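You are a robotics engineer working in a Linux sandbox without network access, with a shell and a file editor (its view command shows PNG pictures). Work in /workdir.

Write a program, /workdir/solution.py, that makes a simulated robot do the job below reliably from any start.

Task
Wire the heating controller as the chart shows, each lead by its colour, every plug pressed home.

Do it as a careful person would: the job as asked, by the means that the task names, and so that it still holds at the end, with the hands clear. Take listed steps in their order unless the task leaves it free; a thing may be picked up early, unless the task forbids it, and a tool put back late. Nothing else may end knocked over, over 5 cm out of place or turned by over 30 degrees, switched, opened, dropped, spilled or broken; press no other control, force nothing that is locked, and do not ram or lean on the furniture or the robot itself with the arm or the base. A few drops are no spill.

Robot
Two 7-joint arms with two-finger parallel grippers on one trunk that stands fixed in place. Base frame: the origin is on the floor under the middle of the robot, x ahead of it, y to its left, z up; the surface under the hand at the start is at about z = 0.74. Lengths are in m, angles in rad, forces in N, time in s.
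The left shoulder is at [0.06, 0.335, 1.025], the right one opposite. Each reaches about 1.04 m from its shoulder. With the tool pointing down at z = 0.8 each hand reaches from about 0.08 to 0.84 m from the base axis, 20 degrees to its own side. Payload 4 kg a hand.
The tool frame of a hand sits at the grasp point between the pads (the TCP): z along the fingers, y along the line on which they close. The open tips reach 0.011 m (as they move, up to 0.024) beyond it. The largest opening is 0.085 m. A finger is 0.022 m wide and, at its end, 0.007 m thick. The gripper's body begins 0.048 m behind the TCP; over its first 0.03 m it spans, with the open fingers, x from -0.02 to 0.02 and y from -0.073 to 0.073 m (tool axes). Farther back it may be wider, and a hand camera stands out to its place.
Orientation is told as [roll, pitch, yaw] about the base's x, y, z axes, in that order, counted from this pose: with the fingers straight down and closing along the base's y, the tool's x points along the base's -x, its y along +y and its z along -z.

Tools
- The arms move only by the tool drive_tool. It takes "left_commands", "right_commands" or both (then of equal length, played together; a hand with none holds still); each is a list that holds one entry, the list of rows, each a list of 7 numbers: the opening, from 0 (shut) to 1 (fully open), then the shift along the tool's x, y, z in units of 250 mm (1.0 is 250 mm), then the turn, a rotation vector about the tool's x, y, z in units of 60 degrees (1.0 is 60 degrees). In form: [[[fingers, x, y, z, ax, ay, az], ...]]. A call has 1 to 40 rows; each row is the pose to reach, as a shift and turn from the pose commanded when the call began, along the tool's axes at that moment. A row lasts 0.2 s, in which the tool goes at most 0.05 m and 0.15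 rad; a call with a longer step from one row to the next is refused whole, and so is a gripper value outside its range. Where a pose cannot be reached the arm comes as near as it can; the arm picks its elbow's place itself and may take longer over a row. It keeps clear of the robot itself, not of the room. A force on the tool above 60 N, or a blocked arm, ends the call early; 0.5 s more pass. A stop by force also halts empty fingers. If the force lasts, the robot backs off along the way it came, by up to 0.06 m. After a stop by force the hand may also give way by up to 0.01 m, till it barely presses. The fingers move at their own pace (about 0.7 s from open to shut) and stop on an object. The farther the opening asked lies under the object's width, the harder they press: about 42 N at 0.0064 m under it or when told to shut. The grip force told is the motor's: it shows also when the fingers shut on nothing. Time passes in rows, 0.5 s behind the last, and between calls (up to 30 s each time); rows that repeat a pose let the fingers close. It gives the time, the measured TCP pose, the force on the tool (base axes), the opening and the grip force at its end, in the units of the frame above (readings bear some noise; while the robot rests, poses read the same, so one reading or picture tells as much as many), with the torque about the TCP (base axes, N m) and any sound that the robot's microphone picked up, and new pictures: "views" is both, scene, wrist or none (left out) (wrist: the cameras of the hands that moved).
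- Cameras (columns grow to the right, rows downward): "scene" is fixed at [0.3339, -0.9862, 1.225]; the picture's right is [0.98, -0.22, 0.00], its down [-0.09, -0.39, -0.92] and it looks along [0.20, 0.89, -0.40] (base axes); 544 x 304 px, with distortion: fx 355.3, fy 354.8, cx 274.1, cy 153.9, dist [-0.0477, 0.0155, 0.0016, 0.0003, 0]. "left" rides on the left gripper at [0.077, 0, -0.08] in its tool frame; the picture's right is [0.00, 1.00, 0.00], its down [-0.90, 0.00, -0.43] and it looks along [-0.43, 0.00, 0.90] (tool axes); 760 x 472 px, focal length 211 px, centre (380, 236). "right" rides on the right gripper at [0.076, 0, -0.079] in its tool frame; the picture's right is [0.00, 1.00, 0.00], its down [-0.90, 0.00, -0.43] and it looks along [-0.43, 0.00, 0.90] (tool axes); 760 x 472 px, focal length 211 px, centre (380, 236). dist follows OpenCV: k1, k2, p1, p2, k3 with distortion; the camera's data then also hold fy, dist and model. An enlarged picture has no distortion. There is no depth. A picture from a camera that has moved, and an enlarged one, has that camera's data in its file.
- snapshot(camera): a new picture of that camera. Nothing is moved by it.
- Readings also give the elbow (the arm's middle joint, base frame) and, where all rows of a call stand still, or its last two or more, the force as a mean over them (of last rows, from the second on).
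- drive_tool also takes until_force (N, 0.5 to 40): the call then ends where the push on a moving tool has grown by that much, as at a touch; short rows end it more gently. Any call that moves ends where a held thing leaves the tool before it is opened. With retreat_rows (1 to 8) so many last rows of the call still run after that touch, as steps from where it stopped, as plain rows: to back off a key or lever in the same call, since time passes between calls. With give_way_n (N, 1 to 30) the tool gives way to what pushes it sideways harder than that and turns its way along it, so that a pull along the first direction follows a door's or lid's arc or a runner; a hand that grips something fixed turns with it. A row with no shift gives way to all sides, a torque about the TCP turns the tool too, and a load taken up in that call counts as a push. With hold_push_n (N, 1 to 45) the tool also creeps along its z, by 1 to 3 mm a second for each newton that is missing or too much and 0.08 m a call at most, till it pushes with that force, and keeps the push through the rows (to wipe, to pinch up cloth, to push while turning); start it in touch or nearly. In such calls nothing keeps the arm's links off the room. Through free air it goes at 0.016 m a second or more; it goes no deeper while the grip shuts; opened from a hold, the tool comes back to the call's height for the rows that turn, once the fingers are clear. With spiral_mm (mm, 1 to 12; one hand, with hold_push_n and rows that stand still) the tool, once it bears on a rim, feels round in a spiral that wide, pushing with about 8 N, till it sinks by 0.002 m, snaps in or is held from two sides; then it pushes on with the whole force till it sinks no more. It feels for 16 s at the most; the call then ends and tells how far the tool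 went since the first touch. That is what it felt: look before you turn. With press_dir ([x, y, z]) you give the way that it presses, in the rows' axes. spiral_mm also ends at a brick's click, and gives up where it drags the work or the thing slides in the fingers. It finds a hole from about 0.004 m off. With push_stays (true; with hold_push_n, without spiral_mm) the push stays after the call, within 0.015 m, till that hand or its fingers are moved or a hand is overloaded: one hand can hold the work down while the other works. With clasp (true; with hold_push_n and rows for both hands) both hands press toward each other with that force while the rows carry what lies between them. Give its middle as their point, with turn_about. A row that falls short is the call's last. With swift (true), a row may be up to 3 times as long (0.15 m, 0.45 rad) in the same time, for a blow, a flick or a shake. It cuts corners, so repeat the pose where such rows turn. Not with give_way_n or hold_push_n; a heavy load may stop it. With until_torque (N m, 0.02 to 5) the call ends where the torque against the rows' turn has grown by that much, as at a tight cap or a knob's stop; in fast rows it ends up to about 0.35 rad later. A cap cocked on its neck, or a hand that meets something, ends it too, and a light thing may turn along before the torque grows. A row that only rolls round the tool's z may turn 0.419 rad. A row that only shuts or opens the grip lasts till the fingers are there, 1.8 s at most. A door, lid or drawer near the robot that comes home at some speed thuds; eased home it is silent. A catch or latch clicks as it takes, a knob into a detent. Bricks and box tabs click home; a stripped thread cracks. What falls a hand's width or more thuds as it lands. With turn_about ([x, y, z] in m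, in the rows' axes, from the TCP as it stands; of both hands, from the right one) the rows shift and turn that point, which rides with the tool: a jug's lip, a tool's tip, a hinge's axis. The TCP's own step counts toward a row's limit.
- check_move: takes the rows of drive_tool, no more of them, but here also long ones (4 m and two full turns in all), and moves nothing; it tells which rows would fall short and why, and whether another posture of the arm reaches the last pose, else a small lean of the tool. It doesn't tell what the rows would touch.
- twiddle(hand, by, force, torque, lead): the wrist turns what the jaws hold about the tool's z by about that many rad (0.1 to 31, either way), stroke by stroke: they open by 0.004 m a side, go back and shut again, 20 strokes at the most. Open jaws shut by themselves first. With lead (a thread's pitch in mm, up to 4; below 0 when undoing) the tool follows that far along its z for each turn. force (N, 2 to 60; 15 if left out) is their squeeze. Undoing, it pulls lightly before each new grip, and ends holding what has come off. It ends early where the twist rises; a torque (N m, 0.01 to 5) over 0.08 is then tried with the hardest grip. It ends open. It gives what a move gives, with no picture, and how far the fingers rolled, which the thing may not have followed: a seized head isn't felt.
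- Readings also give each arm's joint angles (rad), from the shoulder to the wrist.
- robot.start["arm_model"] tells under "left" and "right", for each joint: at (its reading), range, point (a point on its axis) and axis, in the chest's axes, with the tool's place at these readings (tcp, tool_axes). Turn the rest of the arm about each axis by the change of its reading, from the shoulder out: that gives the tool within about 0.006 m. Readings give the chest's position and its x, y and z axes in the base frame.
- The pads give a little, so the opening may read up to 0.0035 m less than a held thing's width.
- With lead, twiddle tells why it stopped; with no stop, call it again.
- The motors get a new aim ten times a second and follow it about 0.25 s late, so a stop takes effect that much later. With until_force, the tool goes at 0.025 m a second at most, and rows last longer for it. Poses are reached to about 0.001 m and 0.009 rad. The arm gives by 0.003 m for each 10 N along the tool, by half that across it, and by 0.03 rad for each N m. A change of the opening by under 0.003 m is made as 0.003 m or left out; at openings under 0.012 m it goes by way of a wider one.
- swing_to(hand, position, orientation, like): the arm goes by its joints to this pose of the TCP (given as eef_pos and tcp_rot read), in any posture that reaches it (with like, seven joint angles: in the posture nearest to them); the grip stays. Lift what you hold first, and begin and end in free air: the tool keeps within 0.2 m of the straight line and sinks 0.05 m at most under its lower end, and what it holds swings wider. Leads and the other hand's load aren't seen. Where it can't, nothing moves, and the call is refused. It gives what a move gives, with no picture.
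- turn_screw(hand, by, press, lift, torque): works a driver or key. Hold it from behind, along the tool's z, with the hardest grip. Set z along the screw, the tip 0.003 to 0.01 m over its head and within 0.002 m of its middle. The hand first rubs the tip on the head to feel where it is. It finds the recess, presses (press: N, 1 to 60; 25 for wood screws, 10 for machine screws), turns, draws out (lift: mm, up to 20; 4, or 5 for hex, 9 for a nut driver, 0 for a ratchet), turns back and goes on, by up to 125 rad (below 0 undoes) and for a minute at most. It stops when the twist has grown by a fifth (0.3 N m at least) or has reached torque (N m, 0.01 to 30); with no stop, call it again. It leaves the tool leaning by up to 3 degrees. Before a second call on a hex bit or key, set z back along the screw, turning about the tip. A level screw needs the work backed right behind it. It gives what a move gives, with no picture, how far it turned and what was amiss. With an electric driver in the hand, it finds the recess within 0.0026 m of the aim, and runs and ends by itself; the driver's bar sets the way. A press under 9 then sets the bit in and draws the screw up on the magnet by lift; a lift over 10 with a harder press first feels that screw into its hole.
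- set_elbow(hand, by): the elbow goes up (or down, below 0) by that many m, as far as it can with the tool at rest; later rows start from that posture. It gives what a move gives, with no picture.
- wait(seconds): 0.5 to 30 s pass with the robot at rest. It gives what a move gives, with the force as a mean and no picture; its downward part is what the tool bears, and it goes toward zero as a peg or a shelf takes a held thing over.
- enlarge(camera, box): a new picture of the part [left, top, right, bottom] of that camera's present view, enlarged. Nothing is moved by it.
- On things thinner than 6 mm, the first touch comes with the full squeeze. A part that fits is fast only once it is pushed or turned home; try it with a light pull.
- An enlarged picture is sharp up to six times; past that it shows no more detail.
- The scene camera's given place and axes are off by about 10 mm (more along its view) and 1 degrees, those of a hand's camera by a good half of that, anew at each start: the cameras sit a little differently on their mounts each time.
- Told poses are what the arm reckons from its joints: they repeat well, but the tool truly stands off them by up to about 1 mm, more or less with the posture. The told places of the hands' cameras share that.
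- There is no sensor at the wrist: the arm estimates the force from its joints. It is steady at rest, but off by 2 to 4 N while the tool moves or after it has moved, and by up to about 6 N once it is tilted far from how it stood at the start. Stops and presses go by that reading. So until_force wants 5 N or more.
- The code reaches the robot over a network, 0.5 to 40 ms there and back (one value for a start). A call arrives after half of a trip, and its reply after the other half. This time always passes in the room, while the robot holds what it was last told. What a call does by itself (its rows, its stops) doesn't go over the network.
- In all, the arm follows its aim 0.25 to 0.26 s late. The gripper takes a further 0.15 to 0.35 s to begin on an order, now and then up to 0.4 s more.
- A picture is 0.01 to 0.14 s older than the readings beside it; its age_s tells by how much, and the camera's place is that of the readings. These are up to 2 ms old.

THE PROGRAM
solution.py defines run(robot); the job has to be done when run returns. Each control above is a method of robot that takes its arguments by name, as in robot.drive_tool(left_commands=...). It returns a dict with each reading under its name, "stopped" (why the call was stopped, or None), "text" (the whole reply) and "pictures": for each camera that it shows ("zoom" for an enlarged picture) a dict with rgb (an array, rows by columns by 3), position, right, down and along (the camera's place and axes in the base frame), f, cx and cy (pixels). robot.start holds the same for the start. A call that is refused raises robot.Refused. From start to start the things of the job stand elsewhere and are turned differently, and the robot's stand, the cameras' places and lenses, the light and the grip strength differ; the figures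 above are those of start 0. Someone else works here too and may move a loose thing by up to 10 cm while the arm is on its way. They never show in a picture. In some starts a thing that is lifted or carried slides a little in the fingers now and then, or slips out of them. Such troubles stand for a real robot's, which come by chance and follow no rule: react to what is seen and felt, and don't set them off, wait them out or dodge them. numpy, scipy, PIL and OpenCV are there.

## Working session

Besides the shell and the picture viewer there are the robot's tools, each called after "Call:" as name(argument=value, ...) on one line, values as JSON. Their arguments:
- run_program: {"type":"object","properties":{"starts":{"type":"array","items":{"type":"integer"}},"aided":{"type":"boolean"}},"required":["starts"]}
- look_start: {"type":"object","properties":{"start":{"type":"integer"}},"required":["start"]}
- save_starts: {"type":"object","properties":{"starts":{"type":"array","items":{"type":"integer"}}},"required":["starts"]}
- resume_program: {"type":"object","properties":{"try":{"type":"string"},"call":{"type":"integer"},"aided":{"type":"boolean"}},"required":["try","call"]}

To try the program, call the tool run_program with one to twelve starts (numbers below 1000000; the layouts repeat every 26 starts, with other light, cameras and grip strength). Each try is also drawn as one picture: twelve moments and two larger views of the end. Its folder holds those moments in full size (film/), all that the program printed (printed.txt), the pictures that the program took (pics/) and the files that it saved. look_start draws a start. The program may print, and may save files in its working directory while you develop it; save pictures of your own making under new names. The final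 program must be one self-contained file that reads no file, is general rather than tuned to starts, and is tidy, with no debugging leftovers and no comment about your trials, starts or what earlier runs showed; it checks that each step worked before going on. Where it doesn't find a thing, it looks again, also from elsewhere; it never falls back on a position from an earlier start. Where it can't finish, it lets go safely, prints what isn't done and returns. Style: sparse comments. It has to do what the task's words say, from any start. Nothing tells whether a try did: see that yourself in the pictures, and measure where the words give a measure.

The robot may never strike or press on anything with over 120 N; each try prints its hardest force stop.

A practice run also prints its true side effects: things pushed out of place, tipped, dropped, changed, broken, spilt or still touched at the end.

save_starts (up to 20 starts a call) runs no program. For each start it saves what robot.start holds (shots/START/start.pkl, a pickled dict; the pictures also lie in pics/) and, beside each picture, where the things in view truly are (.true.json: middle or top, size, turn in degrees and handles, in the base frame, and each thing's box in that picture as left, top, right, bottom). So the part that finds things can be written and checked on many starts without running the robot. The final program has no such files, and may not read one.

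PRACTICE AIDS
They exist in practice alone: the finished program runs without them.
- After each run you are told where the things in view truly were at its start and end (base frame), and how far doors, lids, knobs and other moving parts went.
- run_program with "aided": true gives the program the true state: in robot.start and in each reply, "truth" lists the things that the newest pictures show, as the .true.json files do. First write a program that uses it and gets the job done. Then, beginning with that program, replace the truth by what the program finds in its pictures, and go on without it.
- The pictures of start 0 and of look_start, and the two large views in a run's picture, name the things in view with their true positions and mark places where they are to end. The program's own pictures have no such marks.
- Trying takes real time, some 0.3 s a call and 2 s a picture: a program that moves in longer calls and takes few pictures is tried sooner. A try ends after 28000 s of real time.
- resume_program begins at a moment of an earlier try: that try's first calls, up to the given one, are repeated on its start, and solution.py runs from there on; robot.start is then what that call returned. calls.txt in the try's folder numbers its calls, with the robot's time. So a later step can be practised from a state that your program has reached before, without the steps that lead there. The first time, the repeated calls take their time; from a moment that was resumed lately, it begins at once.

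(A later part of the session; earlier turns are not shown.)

```bash
cd /workdir; mkdir -p src; cat > src/10_head.py <<'EOF'
"""Wires the heating controller: finds the sockets and the plugs with the hand cameras and presses each plug home."""
import itertools
from dataclasses import dataclass

import cv2
import numpy as np
from scipy.optimize import least_squares, minimize
from scipy.spatial.transform import Rotation

# The row from the robot's left to its right: each socket's distance from the controller's middle.
SOCKETS = {
    "heating pump": 0.395, "hall valve": 0.290, "tank sensor": 0.185,
    "port 1": 0.085, "port 2": 0.051, "port 3": 0.017, "port 4": -0.017, "port 5": -0.051, "port 6": -0.085,
    "study valve": -0.185, "room thermostat": -0.290, "outdoor sensor": -0.395,
}
CHART = {
    "red": ("port 1", "heating pump"),
    "green": ("port 2", "study valve"),
    "blue": ("port 3", "hall valve"),
    "white": ("port 4", "room thermostat"),
    "yellow": ("port 5", "tank sensor"),
    "black": ("port 6", "outdoor sensor"),
}
SIDES = np.array(list(SOCKETS.values()))
COLOUR_AT = {socket: colour for colour, ends in CHART.items() for socket in ends}

TABLE_Z = 0.74
SOCKET_HEIGHT = 0.034
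HOLE_RADIUS = 0.003

# A plug in its own frame: origin in the middle of the body, x toward the pin.
HALF_WIDTH = 0.0075
HALF_LENGTH = 0.014
EDGE_RADIUS = 0.0019
PIN_TIP = 0.023
BOOT_END = -0.026
BOOT_RADII = (0.0044, 0.0029)
CORD_RADIUS = 0.002
CORD_LENGTH = 0.40

FULL_OPENING = 0.085
FINGER_REACH = 0.0245
FINGER_HALF = 0.011
HANDS = {"left": 1, "right": -1}
UP = np.array([0.0, 0.0, 1.0])
TOOL_DOWN = np.diag([-1.0, 1.0, -1.0])
rad = np.radians


class Trouble(Exception):
    """A step did not work; the text tells which."""


def turn(vector):
    return Rotation.from_rotvec(vector).as_matrix()


def facing(yaw, pitch=0.0):
    """Axes whose x points along yaw, raised by pitch."""
    return Rotation.from_euler("xyz", [0.0, -pitch, yaw]).as_matrix()


def wrap(angle):
    return (angle + np.pi) % (2 * np.pi) - np.pi


@dataclass
class Pose:
    p: np.ndarray
    R: np.ndarray

    def __matmul__(self, other):
        return Pose(self.p + self.R @ other.p, self.R @ other.R)

    def inverse(self):
        return Pose(-self.R.T @ self.p, self.R.T)

    def point(self, local):
        return self.p + np.asarray(local) @ self.R.T

    def local(self, points):
        return (np.asarray(points) - self.p) @ self.R

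    def shifted(self, by):
        return Pose(self.p + by, self.R)

    @property
    def yaw(self):
        return np.arctan2(self.R[1, 0], self.R[0, 0])


def tool_at(position, yaw=0.0, tilt=0.0):
    """A hand pointing down, leaning back by tilt, its camera behind it as seen along yaw."""
    return Pose(np.array(position, float), facing(yaw, tilt) @ TOOL_DOWN)


class View:
    """A picture with the pose of its camera, corrected by the mount's error."""

    def __init__(self, picture, mount):
        self.picture = picture
        self.rgb = picture["rgb"]
        self.f = picture["f"]
        self.middle = np.array([picture["cx"], picture["cy"]]) - 0.5
        axes = np.column_stack([picture["right"], picture["down"], picture["along"]])
        self.camera = Pose(np.array(picture["position"], float), axes) @ Pose(mount[:3], turn(mount[3:]))

    def depth(self, points):
        return self.camera.local(points)[..., 2]

    def project(self, points):
        local = self.camera.local(points)
        return self.middle + self.f * local[..., :2] / np.maximum(local[..., 2:], 1e-3)

    def cast(self, pixels, z):
        flat = (np.asarray(pixels, float) - self.middle) / self.f
        rays = np.concatenate([flat, np.ones_like(flat[..., :1])], -1) @ self.camera.R.T
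        return self.camera.p + rays * (z - self.camera.p[2]) / np.minimum(rays[..., 2:], -1e-3)

    def shows(self, points, margin=0):
        pixels = self.project(points)
        size = np.array(self.rgb.shape[1::-1])
        return ((pixels >= margin) & (pixels <= size - 1 - margin)).all(-1) & (self.depth(points) > 0.02)


def sample(image, pixels):
    flat = np.asarray(pixels, np.float32).reshape(-1, 2)
    grid = np.resize(flat, (-(-len(flat) // 256), 256, 2))
    values = cv2.remap(image, grid, None, cv2.INTER_LINEAR, borderMode=cv2.BORDER_REPLICATE)
    return values.reshape((-1,) + image.shape[2:])[:len(flat)].reshape(np.shape(pixels)[:-1] + image.shape[2:])


EOF
cat > src/20_rig.py <<'EOF'
class Rig:
    """The robot's two arms and hand cameras."""

    def __init__(self, robot):
        self.robot = robot
        self.reading = dict(robot.start)
        self.aim = {hand: self.pose(hand) for hand in HANDS}
        self.opening = {hand: self.width(hand) for hand in HANDS}
        self.mount = {hand: np.zeros(6) for hand in HANDS}
        self.lens = {}
        for hand in HANDS:
            picture = robot.start["pictures"][hand]
            self.lens[hand] = (picture, self.pose(hand).inverse() @ View(picture, np.zeros(6)).camera)
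        self.sounds = ""

    def pose(self, hand):
        axes = Rotation.from_euler("xyz", self.reading[hand + "_tcp_rot"]).as_matrix() @ TOOL_DOWN
        return Pose(np.array(self.reading[hand + "_eef_pos"], float), axes)

    def width(self, hand):
        return self.reading[hand + "_width"]

    def force(self, hand):
        return np.array(self.reading[hand + "_wrist_force"], float)

    def rows(self, start, path, opening, step):
        rows, last = [], Pose(np.zeros(3), np.eye(3))
        for goal in path:
            goal = start.inverse() @ goal
            twist = Rotation.from_matrix(last.R.T @ goal.R).as_rotvec()
            count = np.linalg.norm(goal.p - last.p) / step, np.linalg.norm(twist) / min(0.13, 5 * step)
            count = int(max(1, *np.ceil(count)))
            for part in np.arange(1, count + 1) / count:
                shift = last.p + part * (goal.p - last.p)
                spin = Rotation.from_matrix(last.R @ turn(part * twist)).as_rotvec()
                rows.append(np.r_[np.clip(opening / FULL_OPENING, 0, 1), shift / 0.25, spin / rad(60)])
            last = goal
        return rows

    def commands(self, paths, step, dwell=0):
        rows = {hand: self.rows(self.aim[hand], path, self.opening[hand], step) for hand, path in paths.items()}
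        count = max(map(len, rows.values())) + dwell
        return {hand: np.array(own + own[-1:] * (count - len(own))) for hand, own in rows.items()}

    def drive(self, paths, step=0.045, dwell=0, touching=False, **options):
        """Moves the hands through their poses. Returns why that was stopped, or None.

        In touch the arm lags behind its aim, so the aim is carried on; in free air it is taken from the readings.
        """
        rows = self.commands(paths, step, dwell)
        begin = dict(self.aim)
        count = len(next(iter(rows.values())))
        first = 0
        while first < count:
            last = self.call_end(rows, first, count)
            arguments = {hand + "_commands": [self.rebased(own, first, last)] for hand, own in rows.items()}
            reply = self.robot.drive_tool(**arguments, **options)
            self.reading.update(reply)
            self.sounds += " " + str(reply.get("heard") or "")
            for hand, own in rows.items():
                free = reply["stopped"] or not touching
                self.aim[hand] = self.pose(hand) if free else begin[hand] @ self.row_pose(own[last - 1])
            if reply["stopped"]:
                return reply["stopped"]
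            first = last
        return None

    @staticmethod
    def row_pose(row):
        return Pose(row[1:4] * 0.25, turn(row[4:] * rad(60)))

    def call_end(self, rows, first, count):
        """A call takes 40 rows, and its turn vectors must not wrap round."""
        for last in range(first + 1, min(count, first + 40)):
            if any(np.linalg.norm(self.rebased(own, first, last)[-1][4:]) > 2.5 for own in rows.values()):
                return last
        return min(count, first + 40)

    def rebased(self, rows, first, last):
        if first == 0:
            return rows[:last].tolist()
        base = self.row_pose(rows[first - 1]).inverse()
        poses = [base @ self.row_pose(row) for row in rows[first:last]]
        return [np.r_[rows[0][0], pose.p / 0.25, Rotation.from_matrix(pose.R).as_rotvec() / rad(60)].tolist()
                for pose in poses]

    def move(self, hand, *path, **options):
        return self.drive({hand: path}, **options)

    def grip(self, hand, opening):
        self.opening[hand] = opening
        return self.move(hand, self.aim[hand], touching=True, dwell=1)

    def camera_at(self, hand, tool):
        mount = self.mount[hand]
        return tool @ self.lens[hand][1] @ Pose(mount[:3], turn(mount[3:]))

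    def look(self, hand, zoom, point=None, place=(0.5, 0.5)):
        """An enlarged picture round a point, or else round a place given as parts of the whole picture."""
        picture = self.lens[hand][0]
        size = np.array(picture["rgb"].shape[1::-1])
        middle = size * place
        if point is not None:
            whole = View(picture, np.zeros(6))
            whole.camera = self.camera_at(hand, self.pose(hand))
            middle = whole.project(point)
        extent = np.round(size / zoom)
        corner = np.clip(np.round(middle - extent / 2), 0, size - extent)
        reply = self.robot.enlarge(camera=hand, box=[int(v) for v in (*corner, *(corner + extent))])
        return View(reply["pictures"]["zoom"], self.mount[hand])


EOF
cat > src/30_sockets.py <<'EOF'
def dark_spots(view, distance):
    """Column, row and strength of the spots of about a hole's size that are brighter all round."""
    grey = view.rgb.astype(np.float32).mean(2)
    level = np.log(grey + 8)
    smooth = cv2.GaussianBlur(level, (0, 0), 0.7)
    radii = HOLE_RADIUS * view.f / distance * np.array([0.5, 0.7, 1.0, 1.4])
    reaches = np.round(1.9 * radii + 1.5).astype(int)
    scores = []
    for radius, reach in zip(radii, reaches):
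        ring = cv2.circle(np.zeros((2 * reach + 1,) * 2, np.uint8), (reach, reach), reach, 1)
        scores.append(cv2.erode(smooth, ring) - cv2.GaussianBlur(level, (0, 0), 0.55 * radius))
    score, scale = np.max(scores, 0), np.argmax(scores, 0)
    peaks = (score == cv2.dilate(score, np.ones((2 * reaches[1] + 1,) * 2))) & (score > 0.25)
    spots = []
    for v, u in zip(*np.nonzero(peaks)):
        reach = reaches[scale[v, u]]
        patch = grey[max(v - reach, 0):v + reach + 1, max(u - reach, 0):u + reach + 1]
        if patch.shape != (2 * reach + 1,) * 2:
            continue
        dv, du = np.mgrid[-reach:reach + 1, -reach:reach + 1]
        away = np.hypot(du, dv)
        round_it = np.median(patch[np.abs(away - reach + 0.75) < 0.75])
        weight = np.clip(0.7 * round_it + 0.3 * patch.min() - patch, 0, None) * (away <= reach)
        if weight.sum() > 0:
            spots.append([u + np.average(du, weights=weight), v + np.average(dv, weights=weight), score[v, u]])
    return np.array(spots).reshape(-1, 3)


def match_row(places, strengths):
    """Picks the row of sockets out of spots cast onto its level: {socket's index: spot's index}."""
    best, best_score = {}, 0.0
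    ports = np.abs(SIDES) < 0.1
    span = np.ptp(SIDES[ports])
    for first, last in itertools.permutations(range(len(places)), 2):
        across = (places[first] - places[last]) / span
        if not (0.82 < np.linalg.norm(across) < 1.2 and across[1] > 0.8 * np.linalg.norm(across)):
            continue
        expected = (places[first] + places[last]) / 2 + SIDES[:, None] * across
        misses = np.linalg.norm(expected[:, None] - places, axis=2)
        near = misses.min(1) < np.where(ports, 0.003, 0.003 + 0.03 * np.abs(SIDES))
        score = strengths[misses.argmin(1)[near]].sum()
        if near[ports].all() and near[~ports].any() and score > best_score:
            best, best_score = {k: misses[k].argmin() for k in np.flatnonzero(near)}, score
    return best


def match_holes(view, spots, holes):
    """Pairs the spots with holes whose places are known but for a small common shift."""
    shown = np.flatnonzero(view.shows(holes))
    if not len(spots) or not len(shown):
        return {}
    misses = (spots[:, :2] - view.project(holes[shown])[:, None]) * (view.depth(holes[shown]) / view.f)[:, None, None]
    best, best_score = {}, 0.0
    for shift in misses[np.linalg.norm(misses, axis=2) < 0.016]:
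        left = np.linalg.norm(misses - shift, axis=2)
        near = left.min(1) < 0.004
        score = (spots[left.argmin(1)[near], 2] ** 2).sum() * (1 - 20 * np.linalg.norm(shift))
        if near.sum() > 1 and score > best_score:
            best, best_score = {shown[k]: left[k].argmin() for k in np.flatnonzero(near)}, score
    return best


class Survey:
    """Finds the row of sockets, and from several views of it how the hand cameras sit on their mounts."""

    def __init__(self, rig):
        self.rig = rig
        self.sightings = []
        self.row = None

    @staticmethod
    def holes(row):
        return row.point(np.outer(SIDES, [0, 1, 0]))

    def note(self, hand, view, pairs):
        if pairs:
            self.sightings.append((hand, view.picture, np.array(list(pairs)), np.array(list(pairs.values()))))

    def adjust(self):
        """Fits the row and both mounts to all sightings. Returns each hand's typical miss in m."""
        def misses(values):
            holes = self.holes(Pose(values[:3], facing(values[3])))
            mounts = dict(zip(HANDS, values[4:].reshape(2, 6)))
            for hand, picture, which, pixels in self.sightings:
                view = View(picture, mounts[hand])
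                yield hand, (view.project(holes[which]) - pixels) * view.depth(holes[which])[:, None] / view.f

        def residuals(values):
            priors = np.r_[(values[2] - TABLE_Z - SOCKET_HEIGHT) / 0.003, values[4:] / np.tile([0.008] * 3 + [0.012] * 3, 2)]
            return np.concatenate([miss.ravel() / 0.0003 for _, miss in misses(values)] + [priors])

        guess = np.r_[self.row.p, self.row.yaw, self.rig.mount["left"], self.rig.mount["right"]]
        values = least_squares(residuals, guess, loss="soft_l1", x_scale=0.01).x
        self.row = Pose(values[:3], facing(values[3]))
        self.rig.mount = dict(zip(HANDS, values[4:].reshape(2, 6)))
        found = list(misses(values))
        return {hand: np.median([np.abs(miss).mean() for own, miss in found if own == hand] or [1.0]) for hand in HANDS}

    def search(self, hand):
        views = [self.rig.look(hand, 2, place=(across, 0.42)) for across in (0.3, 0.7)]
        level = TABLE_Z + SOCKET_HEIGHT
        spots = []
        for view in views:
            for u, v, strength in dark_spots(view, 0.3):
                place = view.cast([u, v], level)
                if 0.45 < place[0] < 0.95 and abs(place[1]) < 0.8:
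                    spots.append((view, (u, v), place, strength))
        spots = sorted(spots, key=lambda spot: -spot[3])[:90]
        places = np.array([spot[2] for spot in spots]).reshape(-1, 3)
        pairs = match_row(places, np.array([spot[3] for spot in spots]))
        if not pairs:
            return False
        for view in views:
            self.note(hand, view, {k: spots[i][1] for k, i in pairs.items() if spots[i][0] is view})
        across, middle = np.polyfit(SIDES[list(pairs)], places[list(pairs.values())], 1)
        self.row = self.row or Pose(middle, facing(np.arctan2(-across[0], across[1])))
        return True

    def sight(self, hand, side):
        target = self.row.point([0, side, 0])
        view = self.rig.look(hand, 1.8, target)
        spots = dark_spots(view, view.depth(target))
        pairs = match_holes(view, spots, self.holes(self.row))
        self.note(hand, view, {k: spots[i, :2] for k, i in pairs.items()})
        return len(pairs) > 1

    def run(self):
        rig = self.rig
        rig.opening = dict.fromkeys(HANDS, FULL_OPENING)
        for x, y, z in ((0.5, 0, 0.95), (0.55, 0.13, 0.93), (0.55, -0.13, 0.93), (0.45, 0, 0.9), (0.58, 0, 0.97)):
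            rig.drive({hand: [tool_at([x, y + 0.15 * sign, z], 0, rad(35))] for hand, sign in HANDS.items()}, dwell=1)
            if any([self.search(hand) for hand in HANDS]):
                break
        else:
            raise Trouble("the row of sockets was not found")
        self.adjust()
        stations = [(0.17, 0.10, 0, 35, 0.17), (0.15, 0.09, 35, 25, 0.21), (0.22, 0.09, -22, 25, 0.18),
                    (0.16, 0.08, 0, 8, 0.16), (0.14, 0.13, 0, 25, 0.14), (0.13, 0.10, 25, 15, 0.18),
                    (0.25, 0.10, -15, 30, 0.2), (0.24, 0.09, 0, 20, 0.24)]
        good = dict.fromkeys(HANDS, 0)
        for side, height, yaw, tilt, target in stations:
            rig.drive({hand: [self.row @ tool_at([-0.09, side * sign, height], rad(yaw) * sign, rad(tilt))]
                       for hand, sign in HANDS.items()}, dwell=2)
            for hand, sign in HANDS.items():
                good[hand] += self.sight(hand, target * sign)
            miss = self.adjust()
            if min(good.values()) >= 4 and max(miss.values()) < 0.0005:
                return self.row
        raise Trouble("the views of the sockets do not agree")


EOF
cat > dev/hook.py <<'EOF'

# ---- development only ----
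import pickle, time
LOG=[]
T0=time.time()
def _pack(p):
    return dict(p,rgb=cv2.imencode('.png',p['rgb'])[1])
_look=Rig.look
def _look2(self,hand,zoom,point=None,place=(0.5,0.5)):
    import sys
    v=_look(self,hand,zoom,point,place)
    LOG.append(dict(by=sys._getframe(1).f_code.co_name,hand=hand,pic=_pack(v.picture),mount=self.mount[hand].copy(),tool=(self.pose(hand).p,self.pose(hand).R),width=self.width(hand),time=self.reading['time'],truth=self.reading.get('truth'),point=point))
    return v
Rig.look=_look2
def dump(**kw):
    pickle.dump(dict(log=LOG,**kw),open('log.pkl','wb'))
EOF
cat src/10_head.py src/20_rig.py src/30_sockets.py dev/hook.py > solution.py; cat >> solution.py <<'EOF'
def overview(rig,row):
    rig.drive({h:[row@tool_at([-0.125,0.24*s,0.245])] for h,s in HANDS.items()},dwell=1)
    for h in HANDS: rig.look(h,1.75,place=(.5,0))
def run(robot):
    np.set_printoptions(precision=4,suppress=True,linewidth=200)
    rig=Rig(robot); s=Survey(rig)
    try:
        row=s.run()
        print('row',row.p,np.degrees(row.yaw).round(2),'L',rig.mount['left'],'R',rig.mount['right'],s.adjust(),[(h[0],len(w)) for h,p,w,u in s.sightings])
        overview(rig,row)
    finally:
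        dump(row=(s.row.p,s.row.R) if s.row else None,truth=robot.start.get('truth'))
        print(T0,time.time()-T0)
EOF
```

```text
(no output)
```

Call:
run_program(starts=[0,1,2,3,4,5], aided=true)

```text
start 0: the program ran to its end; ended at 14 s after 20 calls; force stops 0; side effects: none; picture: runs/010_start0/film.png
truly, at the start (base frame, m): red lead middle [0.4, 0.135, 0.743]; red lead plug middle [0.534, 0.108, 0.747], turned -119.0 degrees; red lead plug middle [0.496, 0.038, 0.747], turned -119.0 degrees; blue lead middle [0.393, 0.259, 0.743]; blue lead plug middle [0.53, 0.264, 0.747], turned -105.0 degrees; blue lead plug middle [0.51, 0.187, 0.747], turned -105.0 degrees; yellow lead middle [0.438, -0.127, 0.743]; yellow lead plug middle [0.521, -0.017, 0.747], turned -54.0 degrees; yellow lead plug middle [0.568, -0.082, 0.747], turned -54.0 degrees; green lead middle [0.477, -0.408, 0.745]; green lead plug middle [0.599, -0.349, 0.747], turned -82.0 degrees; green lead plug middle [0.61, -0.428, 0.747], turned -82.0 degrees; white lead middle [0.49, -0.238, 0.743]; white lead plug middle [0.6, -0.155, 0.747], turned -70.0 degrees; white lead plug middle [0.627, -0.23, 0.747], turned -70.0 degrees; black lead middle [0.356, -0.373, 0.742]
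truly, at the end (base frame, m): red lead middle [0.4, 0.135, 0.743]; red lead plug middle [0.534, 0.108, 0.747], turned -119.0 degrees; red lead plug middle [0.496, 0.038, 0.747], turned -119.0 degrees; blue lead middle [0.393, 0.259, 0.743]; blue lead plug middle [0.53, 0.264, 0.747], turned -105.0 degrees; blue lead plug middle [0.51, 0.187, 0.747], turned -105.0 degrees; yellow lead middle [0.438, -0.127, 0.743]; yellow lead plug middle [0.521, -0.017, 0.747], turned -54.0 degrees; yellow lead plug middle [0.568, -0.082, 0.747], turned -54.0 degrees; green lead middle [0.477, -0.408, 0.745]; green lead plug middle [0.599, -0.349, 0.747], turned -82.0 degrees; green lead plug middle [0.61, -0.428, 0.747], turned -82.0 degrees; white lead middle [0.49, -0.238, 0.743]; white lead plug middle [0.6, -0.155, 0.747], turned -70.0 degrees; white lead plug middle [0.627, -0.23, 0.747], turned -70.0 degrees; black lead middle [0.356, -0.373, 0.742]
row [ 0.675  -0.1501  0.7736] -0.07 L [0.0026 0.0037 0.0032 0.0056 0.0051 0.011 ] R [-0.0034  0.001  -0.0152 -0.0084  0.0033 -0.0097] {'left': np.float64(6.955826187980845e-05), 'right': np.float64(9.815833462411767e-05)} [('l', 9), ('l', 1), ('r', 5), ('r', 7), ('l', 7), ('r', 8), ('l', 4), ('r', 5), ('l', 7), ('r', 8), ('l', 5), ('r', 5)]
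1798368170.6833339 36.550957441329956

start 1: the program ran to its end; ended at 14 s after 20 calls; force stops 0; side effects: none; picture: runs/010_start1/film.png
truly, at the start (base frame, m): red lead middle [0.444, 0.168, 0.743]; red lead plug middle [0.576, 0.203, 0.747], turned -91.0 degrees; red lead plug middle [0.575, 0.123, 0.747], turned -93.0 degrees; blue lead middle [0.326, 0.249, 0.739]; blue lead plug middle [0.459, 0.279, 0.747], turned -94.0 degrees; blue lead plug middle [0.453, 0.199, 0.748], turned -94.0 degrees; yellow lead middle [0.469, 0.041, 0.743]; yellow lead plug middle [0.599, -0.002, 0.747], turned -126.0 degrees; yellow lead plug middle [0.552, -0.067, 0.747], turned -126.0 degrees; green lead middle [0.401, -0.323, 0.743]; green lead plug middle [0.532, -0.285, 0.747], turned -91.0 degrees; green lead plug middle [0.531, -0.365, 0.747], turned -91.0 degrees; white lead middle [0.439, -0.202, 0.743]; white lead plug middle [0.557, -0.133, 0.747], turned -76.0 degrees; white lead plug middle [0.576, -0.21, 0.747], turned -76.0 degrees; black lead middle [0.444, -0.386, 0.744]
truly, at the end (base frame, m): red lead middle [0.444, 0.168, 0.743]; red lead plug middle [0.576, 0.203, 0.747], turned -91.0 degrees; red lead plug middle [0.575, 0.123, 0.747], turned -93.0 degrees; blue lead middle [0.326, 0.249, 0.739]; blue lead plug middle [0.459, 0.279, 0.747], turned -94.0 degrees; blue lead plug middle [0.453, 0.199, 0.748], turned -94.0 degrees; yellow lead middle [0.469, 0.041, 0.743]; yellow lead plug middle [0.599, -0.002, 0.747], turned -126.0 degrees; yellow lead plug middle [0.552, -0.067, 0.747], turned -126.0 degrees; green lead middle [0.401, -0.323, 0.743]; green lead plug middle [0.532, -0.285, 0.747], turned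 -91.0 degrees; green lead plug middle [0.531, -0.365, 0.747], turned -91.0 degrees; white lead middle [0.439, -0.202, 0.743]; white lead plug middle [0.557, -0.133, 0.747], turned -76.0 degrees; white lead plug middle [0.576, -0.21, 0.747], turned -76.0 degrees; black lead middle [0.444, -0.386, 0.744]
row [ 0.674  -0.1012  0.7738] 0.02 L [ 0.0026 -0.0028  0.0007 -0.0071  0.0038  0.0061] R [ 0.0021 -0.0028 -0.0042 -0.0051 -0.003   0.0025] {'left': np.float64(0.00016457384137323015), 'right': np.float64(0.0001067734186133695)} [('l', 10), ('l', 1), ('r', 3), ('r', 9), ('l', 8), ('r', 8), ('l', 4), ('r', 4), ('l', 9), ('r', 9), ('l', 6), ('r', 6)]
1798368171.6914575 38.14012861251831

start 2: the program ran to its end; ended at 13 s after 20 calls; force stops 0; side effects: none; picture: runs/010_start2/film.png
truly, at the start (base frame, m): red lead middle [0.473, 0.248, 0.743]; red lead plug middle [0.609, 0.267, 0.747], turned -99.0 degrees; red lead plug middle [0.596, 0.188, 0.747], turned -99.0 degrees; blue lead middle [0.402, 0.459, 0.743]; blue lead plug middle [0.529, 0.409, 0.747], turned -128.0 degrees; blue lead plug middle [0.48, 0.346, 0.747], turned -128.0 degrees; yellow lead middle [0.474, 0.059, 0.743]; yellow lead plug middle [0.603, 0.104, 0.747], turned -88.0 degrees; yellow lead plug middle [0.606, 0.024, 0.747], turned -88.0 degrees; green lead middle [0.471, -0.184, 0.743]; green lead plug middle [0.608, -0.178, 0.747], turned -105.0 degrees; green lead plug middle [0.588, -0.256, 0.747], turned -105.0 degrees; white lead middle [0.4, -0.056, 0.743]; white lead plug middle [0.533, -0.02, 0.747], turned -92.0 degrees; white lead plug middle [0.53, -0.1, 0.747], turned -92.0 degrees; black lead middle [0.495, -0.421, 0.743]
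truly, at the end (base frame, m): red lead middle [0.473, 0.248, 0.743]; red lead plug middle [0.609, 0.267, 0.747], turned -99.0 degrees; red lead plug middle [0.596, 0.188, 0.747], turned -99.0 degrees; blue lead middle [0.402, 0.459, 0.743]; blue lead plug middle [0.529, 0.409, 0.747], turned -128.0 degrees; blue lead plug middle [0.48, 0.346, 0.747], turned -128.0 degrees; yellow lead middle [0.474, 0.059, 0.743]; yellow lead plug middle [0.603, 0.104, 0.747], turned -88.0 degrees; yellow lead plug middle [0.606, 0.024, 0.747], turned -88.0 degrees; green lead middle [0.471, -0.184, 0.743]; green lead plug middle [0.608, -0.178, 0.747], turned -105.0 degrees; green lead plug middle [0.588, -0.256, 0.747], turned -105.0 degrees; white lead middle [0.4, -0.056, 0.743]; white lead plug middle [0.533, -0.02, 0.747], turned -92.0 degrees; white lead plug middle [0.53, -0.1, 0.747], turned -92.0 degrees; black lead middle [0.495, -0.421, 0.743]
row [ 0.6748 -0.      0.7747] -0.04 L [-0.0039  0.0028 -0.0003  0.0015  0.0033 -0.0045] R [-0.007   0.0024 -0.0036  0.0083 -0.0039 -0.0014] {'left': np.float64(0.0001832782471920601), 'right': np.float64(0.00020805398997767097)} [('l', 10), ('l', 2), ('r', 2), ('r', 9), ('l', 7), ('r', 8), ('l', 4), ('r', 4), ('l', 8), ('r', 8), ('l', 4), ('r', 6)]
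1798368171.2857418 36.13723349571228

start 3: the program ran to its end; ended at 14 s after 20 calls; force stops 0; side effects: none; picture: runs/010_start3/film.png
truly, at the start (base frame, m): red lead middle [0.398, -0.022, 0.742]; red lead plug middle [0.517, 0.049, 0.747], turned -77.0 degrees; red lead plug middle [0.534, -0.029, 0.748], turned -78.0 degrees; blue lead middle [0.386, 0.169, 0.741]; blue lead plug middle [0.518, 0.203, 0.747], turned -93.0 degrees; blue lead plug middle [0.515, 0.123, 0.747], turned -93.0 degrees; yellow lead middle [0.452, -0.074, 0.744]; yellow lead plug middle [0.59, -0.085, 0.747], turned -112.0 degrees; yellow lead plug middle [0.557, -0.161, 0.747], turned -111.0 degrees; green lead middle [0.508, -0.335, 0.743]; green lead plug middle [0.618, -0.253, 0.747], turned -70.0 degrees; green lead plug middle [0.645, -0.328, 0.747], turned -70.0 degrees; white lead middle [0.522, -0.148, 0.743]; white lead plug middle [0.657, -0.129, 0.747], turned -99.0 degrees; white lead plug middle [0.645, -0.208, 0.747], turned -99.0 degrees; black lead middle [0.54, -0.53, 0.743]
truly, at the end (base frame, m): red lead middle [0.398, -0.022, 0.742]; red lead plug middle [0.517, 0.049, 0.747], turned -77.0 degrees; red lead plug middle [0.534, -0.029, 0.748], turned -78.0 degrees; blue lead middle [0.386, 0.169, 0.741]; blue lead plug middle [0.518, 0.203, 0.747], turned -93.0 degrees; blue lead plug middle [0.515, 0.123, 0.747], turned -93.0 degrees; yellow lead middle [0.452, -0.074, 0.744]; yellow lead plug middle [0.59, -0.085, 0.747], turned -112.0 degrees; yellow lead plug middle [0.557, -0.161, 0.747], turned -111.0 degrees; green lead middle [0.508, -0.335, 0.743]; green lead plug middle [0.618, -0.253, 0.747], turned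 -70.0 degrees; green lead plug middle [0.645, -0.328, 0.747], turned -70.0 degrees; white lead middle [0.522, -0.148, 0.743]; white lead plug middle [0.657, -0.129, 0.747], turned -99.0 degrees; white lead plug middle [0.645, -0.208, 0.747], turned -99.0 degrees; black lead middle [0.54, -0.53, 0.743]
row [ 0.7246 -0.1009  0.7744] -0.08 L [-0.0036 -0.0024 -0.0068  0.0086 -0.0097 -0.0028] R [-0.0033 -0.0002 -0.0014 -0.007   0.0018  0.007 ] {'left': np.float64(0.00016158810248829798), 'right': np.float64(0.00014583531350457384)} [('l', 9), ('l', 3), ('r', 5), ('r', 7), ('l', 8), ('r', 7), ('l', 5), ('r', 4), ('l', 9), ('r', 8), ('l', 5), ('r', 6)]
1798368172.84607 35.69083571434021

start 4: the program ran to its end; ended at 14 s after 20 calls; force stops 0; side effects: none; picture: runs/010_start4/film.png
truly, at the start (base frame, m): red lead middle [0.471, 0.121, 0.744]; red lead plug middle [0.606, 0.101, 0.747], turned -116.0 degrees; red lead plug middle [0.57, 0.024, 0.749], turned -119.0 degrees; blue lead middle [0.528, 0.12, 0.745]; blue lead plug middle [0.616, 0.226, 0.747], turned -57.0 degrees; blue lead plug middle [0.659, 0.158, 0.747], turned -60.0 degrees; yellow lead middle [0.546, 0.007, 0.744]; yellow lead plug middle [0.682, 0.023, 0.747], turned -100.0 degrees; yellow lead plug middle [0.668, -0.056, 0.747], turned -100.0 degrees; green lead middle [0.448, -0.362, 0.744]; green lead plug middle [0.572, -0.329, 0.747], turned -95.0 degrees; green lead plug middle [0.585, -0.409, 0.747], turned -96.0 degrees; white lead middle [0.482, -0.261, 0.744]; white lead plug middle [0.606, -0.189, 0.747], turned -76.0 degrees; white lead plug middle [0.611, -0.268, 0.747], turned -73.0 degrees; black lead middle [0.47, -0.511, 0.743]
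truly, at the end (base frame, m): red lead middle [0.471, 0.121, 0.744]; red lead plug middle [0.606, 0.101, 0.747], turned -116.0 degrees; red lead plug middle [0.57, 0.024, 0.749], turned -119.0 degrees; blue lead middle [0.528, 0.12, 0.745]; blue lead plug middle [0.616, 0.226, 0.747], turned -57.0 degrees; blue lead plug middle [0.659, 0.158, 0.747], turned -60.0 degrees; yellow lead middle [0.546, 0.007, 0.744]; yellow lead plug middle [0.682, 0.023, 0.747], turned -100.0 degrees; yellow lead plug middle [0.668, -0.056, 0.747], turned -100.0 degrees; green lead middle [0.448, -0.362, 0.744]; green lead plug middle [0.572, -0.329, 0.747], turned -95.0 degrees; green lead plug middle [0.585, -0.409, 0.747], turned -96.0 degrees; white lead middle [0.482, -0.261, 0.744]; white lead plug middle [0.606, -0.189, 0.747], turned -76.0 degrees; white lead plug middle [0.611, -0.268, 0.747], turned -73.0 degrees; black lead middle [0.47, -0.511, 0.743]
row [ 0.7244 -0.15    0.7739] 0.07 L [-0.0022 -0.0043  0.0051 -0.0064 -0.0005 -0.001 ] R [ 0.0017 -0.0012  0.0003  0.0029  0.0045  0.004 ] {'left': np.float64(7.486056528104154e-05), 'right': np.float64(0.00021860764167502123)} [('l', 10), ('l', 1), ('r', 8), ('r', 4), ('l', 7), ('r', 8), ('l', 4), ('r', 4), ('l', 8), ('r', 8), ('l', 6), ('r', 4)]
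1798368208.7765858 34.36678743362427

start 5: the program ran to its end; ended at 13 s after 20 calls; force stops 0; side effects: none; picture: runs/010_start5/film.png
truly, at the start (base frame, m): red lead middle [0.325, 0.167, 0.743]; red lead plug middle [0.437, 0.214, 0.747], turned -92.0 degrees; red lead plug middle [0.471, 0.136, 0.747], turned -98.0 degrees; blue lead middle [0.299, 0.295, 0.742]; blue lead plug middle [0.442, 0.334, 0.747], turned -87.0 degrees; blue lead plug middle [0.417, 0.259, 0.747], turned -85.0 degrees; yellow lead middle [0.401, 0.043, 0.743]; yellow lead plug middle [0.537, 0.028, 0.747], turned -113.0 degrees; yellow lead plug middle [0.506, -0.045, 0.747], turned -113.0 degrees; green lead middle [0.314, -0.12, 0.743]; green lead plug middle [0.451, -0.118, 0.747], turned -106.0 degrees; green lead plug middle [0.429, -0.195, 0.747], turned -106.0 degrees; white lead middle [0.393, -0.131, 0.743]; white lead plug middle [0.526, -0.116, 0.747], turned -96.0 degrees; white lead plug middle [0.517, -0.195, 0.747], turned -96.0 degrees; black lead middle [0.443, -0.396, 0.743]
truly, at the end (base frame, m): red lead middle [0.325, 0.167, 0.743]; red lead plug middle [0.437, 0.214, 0.747], turned -92.0 degrees; red lead plug middle [0.471, 0.136, 0.747], turned -98.0 degrees; blue lead middle [0.299, 0.295, 0.742]; blue lead plug middle [0.442, 0.334, 0.747], turned -87.0 degrees; blue lead plug middle [0.417, 0.259, 0.747], turned -85.0 degrees; yellow lead middle [0.401, 0.043, 0.743]; yellow lead plug middle [0.537, 0.028, 0.747], turned -113.0 degrees; yellow lead plug middle [0.506, -0.045, 0.747], turned -113.0 degrees; green lead middle [0.314, -0.12, 0.743]; green lead plug middle [0.451, -0.118, 0.747], turned -106.0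 degrees; green lead plug middle [0.429, -0.195, 0.747], turned -106.0 degrees; white lead middle [0.393, -0.131, 0.743]; white lead plug middle [0.526, -0.116, 0.747], turned -96.0 degrees; white lead plug middle [0.517, -0.195, 0.747], turned -96.0 degrees; black lead middle [0.443, -0.396, 0.743]
row [ 0.6248 -0.0504  0.7741] -0.12 L [ 0.0027 -0.0007  0.0012 -0.0035 -0.0016  0.0025] R [-0.001  -0.006  -0.0045  0.0077  0.0055  0.0046] {'left': np.float64(7.151443632100387e-05), 'right': np.float64(0.00010812104730464444)} [('l', 8), ('l', 2), ('r', 4), ('r', 7), ('l', 7), ('r', 8), ('l', 4), ('r', 5), ('l', 9), ('r', 9), ('l', 6), ('r', 6)]
1798368213.1529694 35.34030365943909
```

```bash
cd /workdir; tail -n 5 runs/010_*/printed.txt
```

```text
==> runs/010_start0/printed.txt <==
row [ 0.675  -0.1501  0.7736] -0.07 L [0.0026 0.0037 0.0032 0.0056 0.0051 0.011 ] R [-0.0034  0.001  -0.0152 -0.0084  0.0033 -0.0097] {'left': np.float64(6.955826187980845e-05), 'right': np.float64(9.815833462411767e-05)} [('l', 9), ('l', 1), ('r', 5), ('r', 7), ('l', 7), ('r', 8), ('l', 4), ('r', 5), ('l', 7), ('r', 8), ('l', 5), ('r', 5)]
1798368170.6833339 36.550957441329956

==> runs/010_start1/printed.txt <==
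row [ 0.674  -0.1012  0.7738] 0.02 L [ 0.0026 -0.0028  0.0007 -0.0071  0.0038  0.0061] R [ 0.0021 -0.0028 -0.0042 -0.0051 -0.003   0.0025] {'left': np.float64(0.00016457384137323015), 'right': np.float64(0.0001067734186133695)} [('l', 10), ('l', 1), ('r', 3), ('r', 9), ('l', 8), ('r', 8), ('l', 4), ('r', 4), ('l', 9), ('r', 9), ('l', 6), ('r', 6)]
1798368171.6914575 38.14012861251831

==> runs/010_start2/printed.txt <==
row [ 0.6748 -0.      0.7747] -0.04 L [-0.0039  0.0028 -0.0003  0.0015  0.0033 -0.0045] R [-0.007   0.0024 -0.0036  0.0083 -0.0039 -0.0014] {'left': np.float64(0.0001832782471920601), 'right': np.float64(0.00020805398997767097)} [('l', 10), ('l', 2), ('r', 2), ('r', 9), ('l', 7), ('r', 8), ('l', 4), ('r', 4), ('l', 8), ('r', 8), ('l', 4), ('r', 6)]
1798368171.2857418 36.13723349571228

==> runs/010_start3/printed.txt <==
row [ 0.7246 -0.1009  0.7744] -0.08 L [-0.0036 -0.0024 -0.0068  0.0086 -0.0097 -0.0028] R [-0.0033 -0.0002 -0.0014 -0.007   0.0018  0.007 ] {'left': np.float64(0.00016158810248829798), 'right': np.float64(0.00014583531350457384)} [('l', 9), ('l', 3), ('r', 5), ('r', 7), ('l', 8), ('r', 7), ('l', 5), ('r', 4), ('l', 9), ('r', 8), ('l', 5), ('r', 6)]
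1798368172.84607 35.69083571434021

==> runs/010_start4/printed.txt <==
row [ 0.7244 -0.15    0.7739] 0.07 L [-0.0022 -0.0043  0.0051 -0.0064 -0.0005 -0.001 ] R [ 0.0017 -0.0012  0.0003  0.0029  0.0045  0.004 ] {'left': np.float64(7.486056528104154e-05), 'right': np.float64(0.00021860764167502123)} [('l', 10), ('l', 1), ('r', 8), ('r', 4), ('l', 7), ('r', 8), ('l', 4), ('r', 4), ('l', 8), ('r', 8), ('l', 6), ('r', 4)]
1798368208.7765858 34.36678743362427

==> runs/010_start5/printed.txt <==
row [ 0.6248 -0.0504  0.7741] -0.12 L [ 0.0027 -0.0007  0.0012 -0.0035 -0.0016  0.0025] R [-0.001  -0.006  -0.0045  0.0077  0.0055  0.0046] {'left': np.float64(7.151443632100387e-05), 'right': np.float64(0.00010812104730464444)} [('l', 8), ('l', 2), ('r', 4), ('r', 7), ('l', 7), ('r', 8), ('l', 4), ('r', 5), ('l', 9), ('r', 9), ('l', 6), ('r', 6)]
1798368213.1529694 35.34030365943909
```

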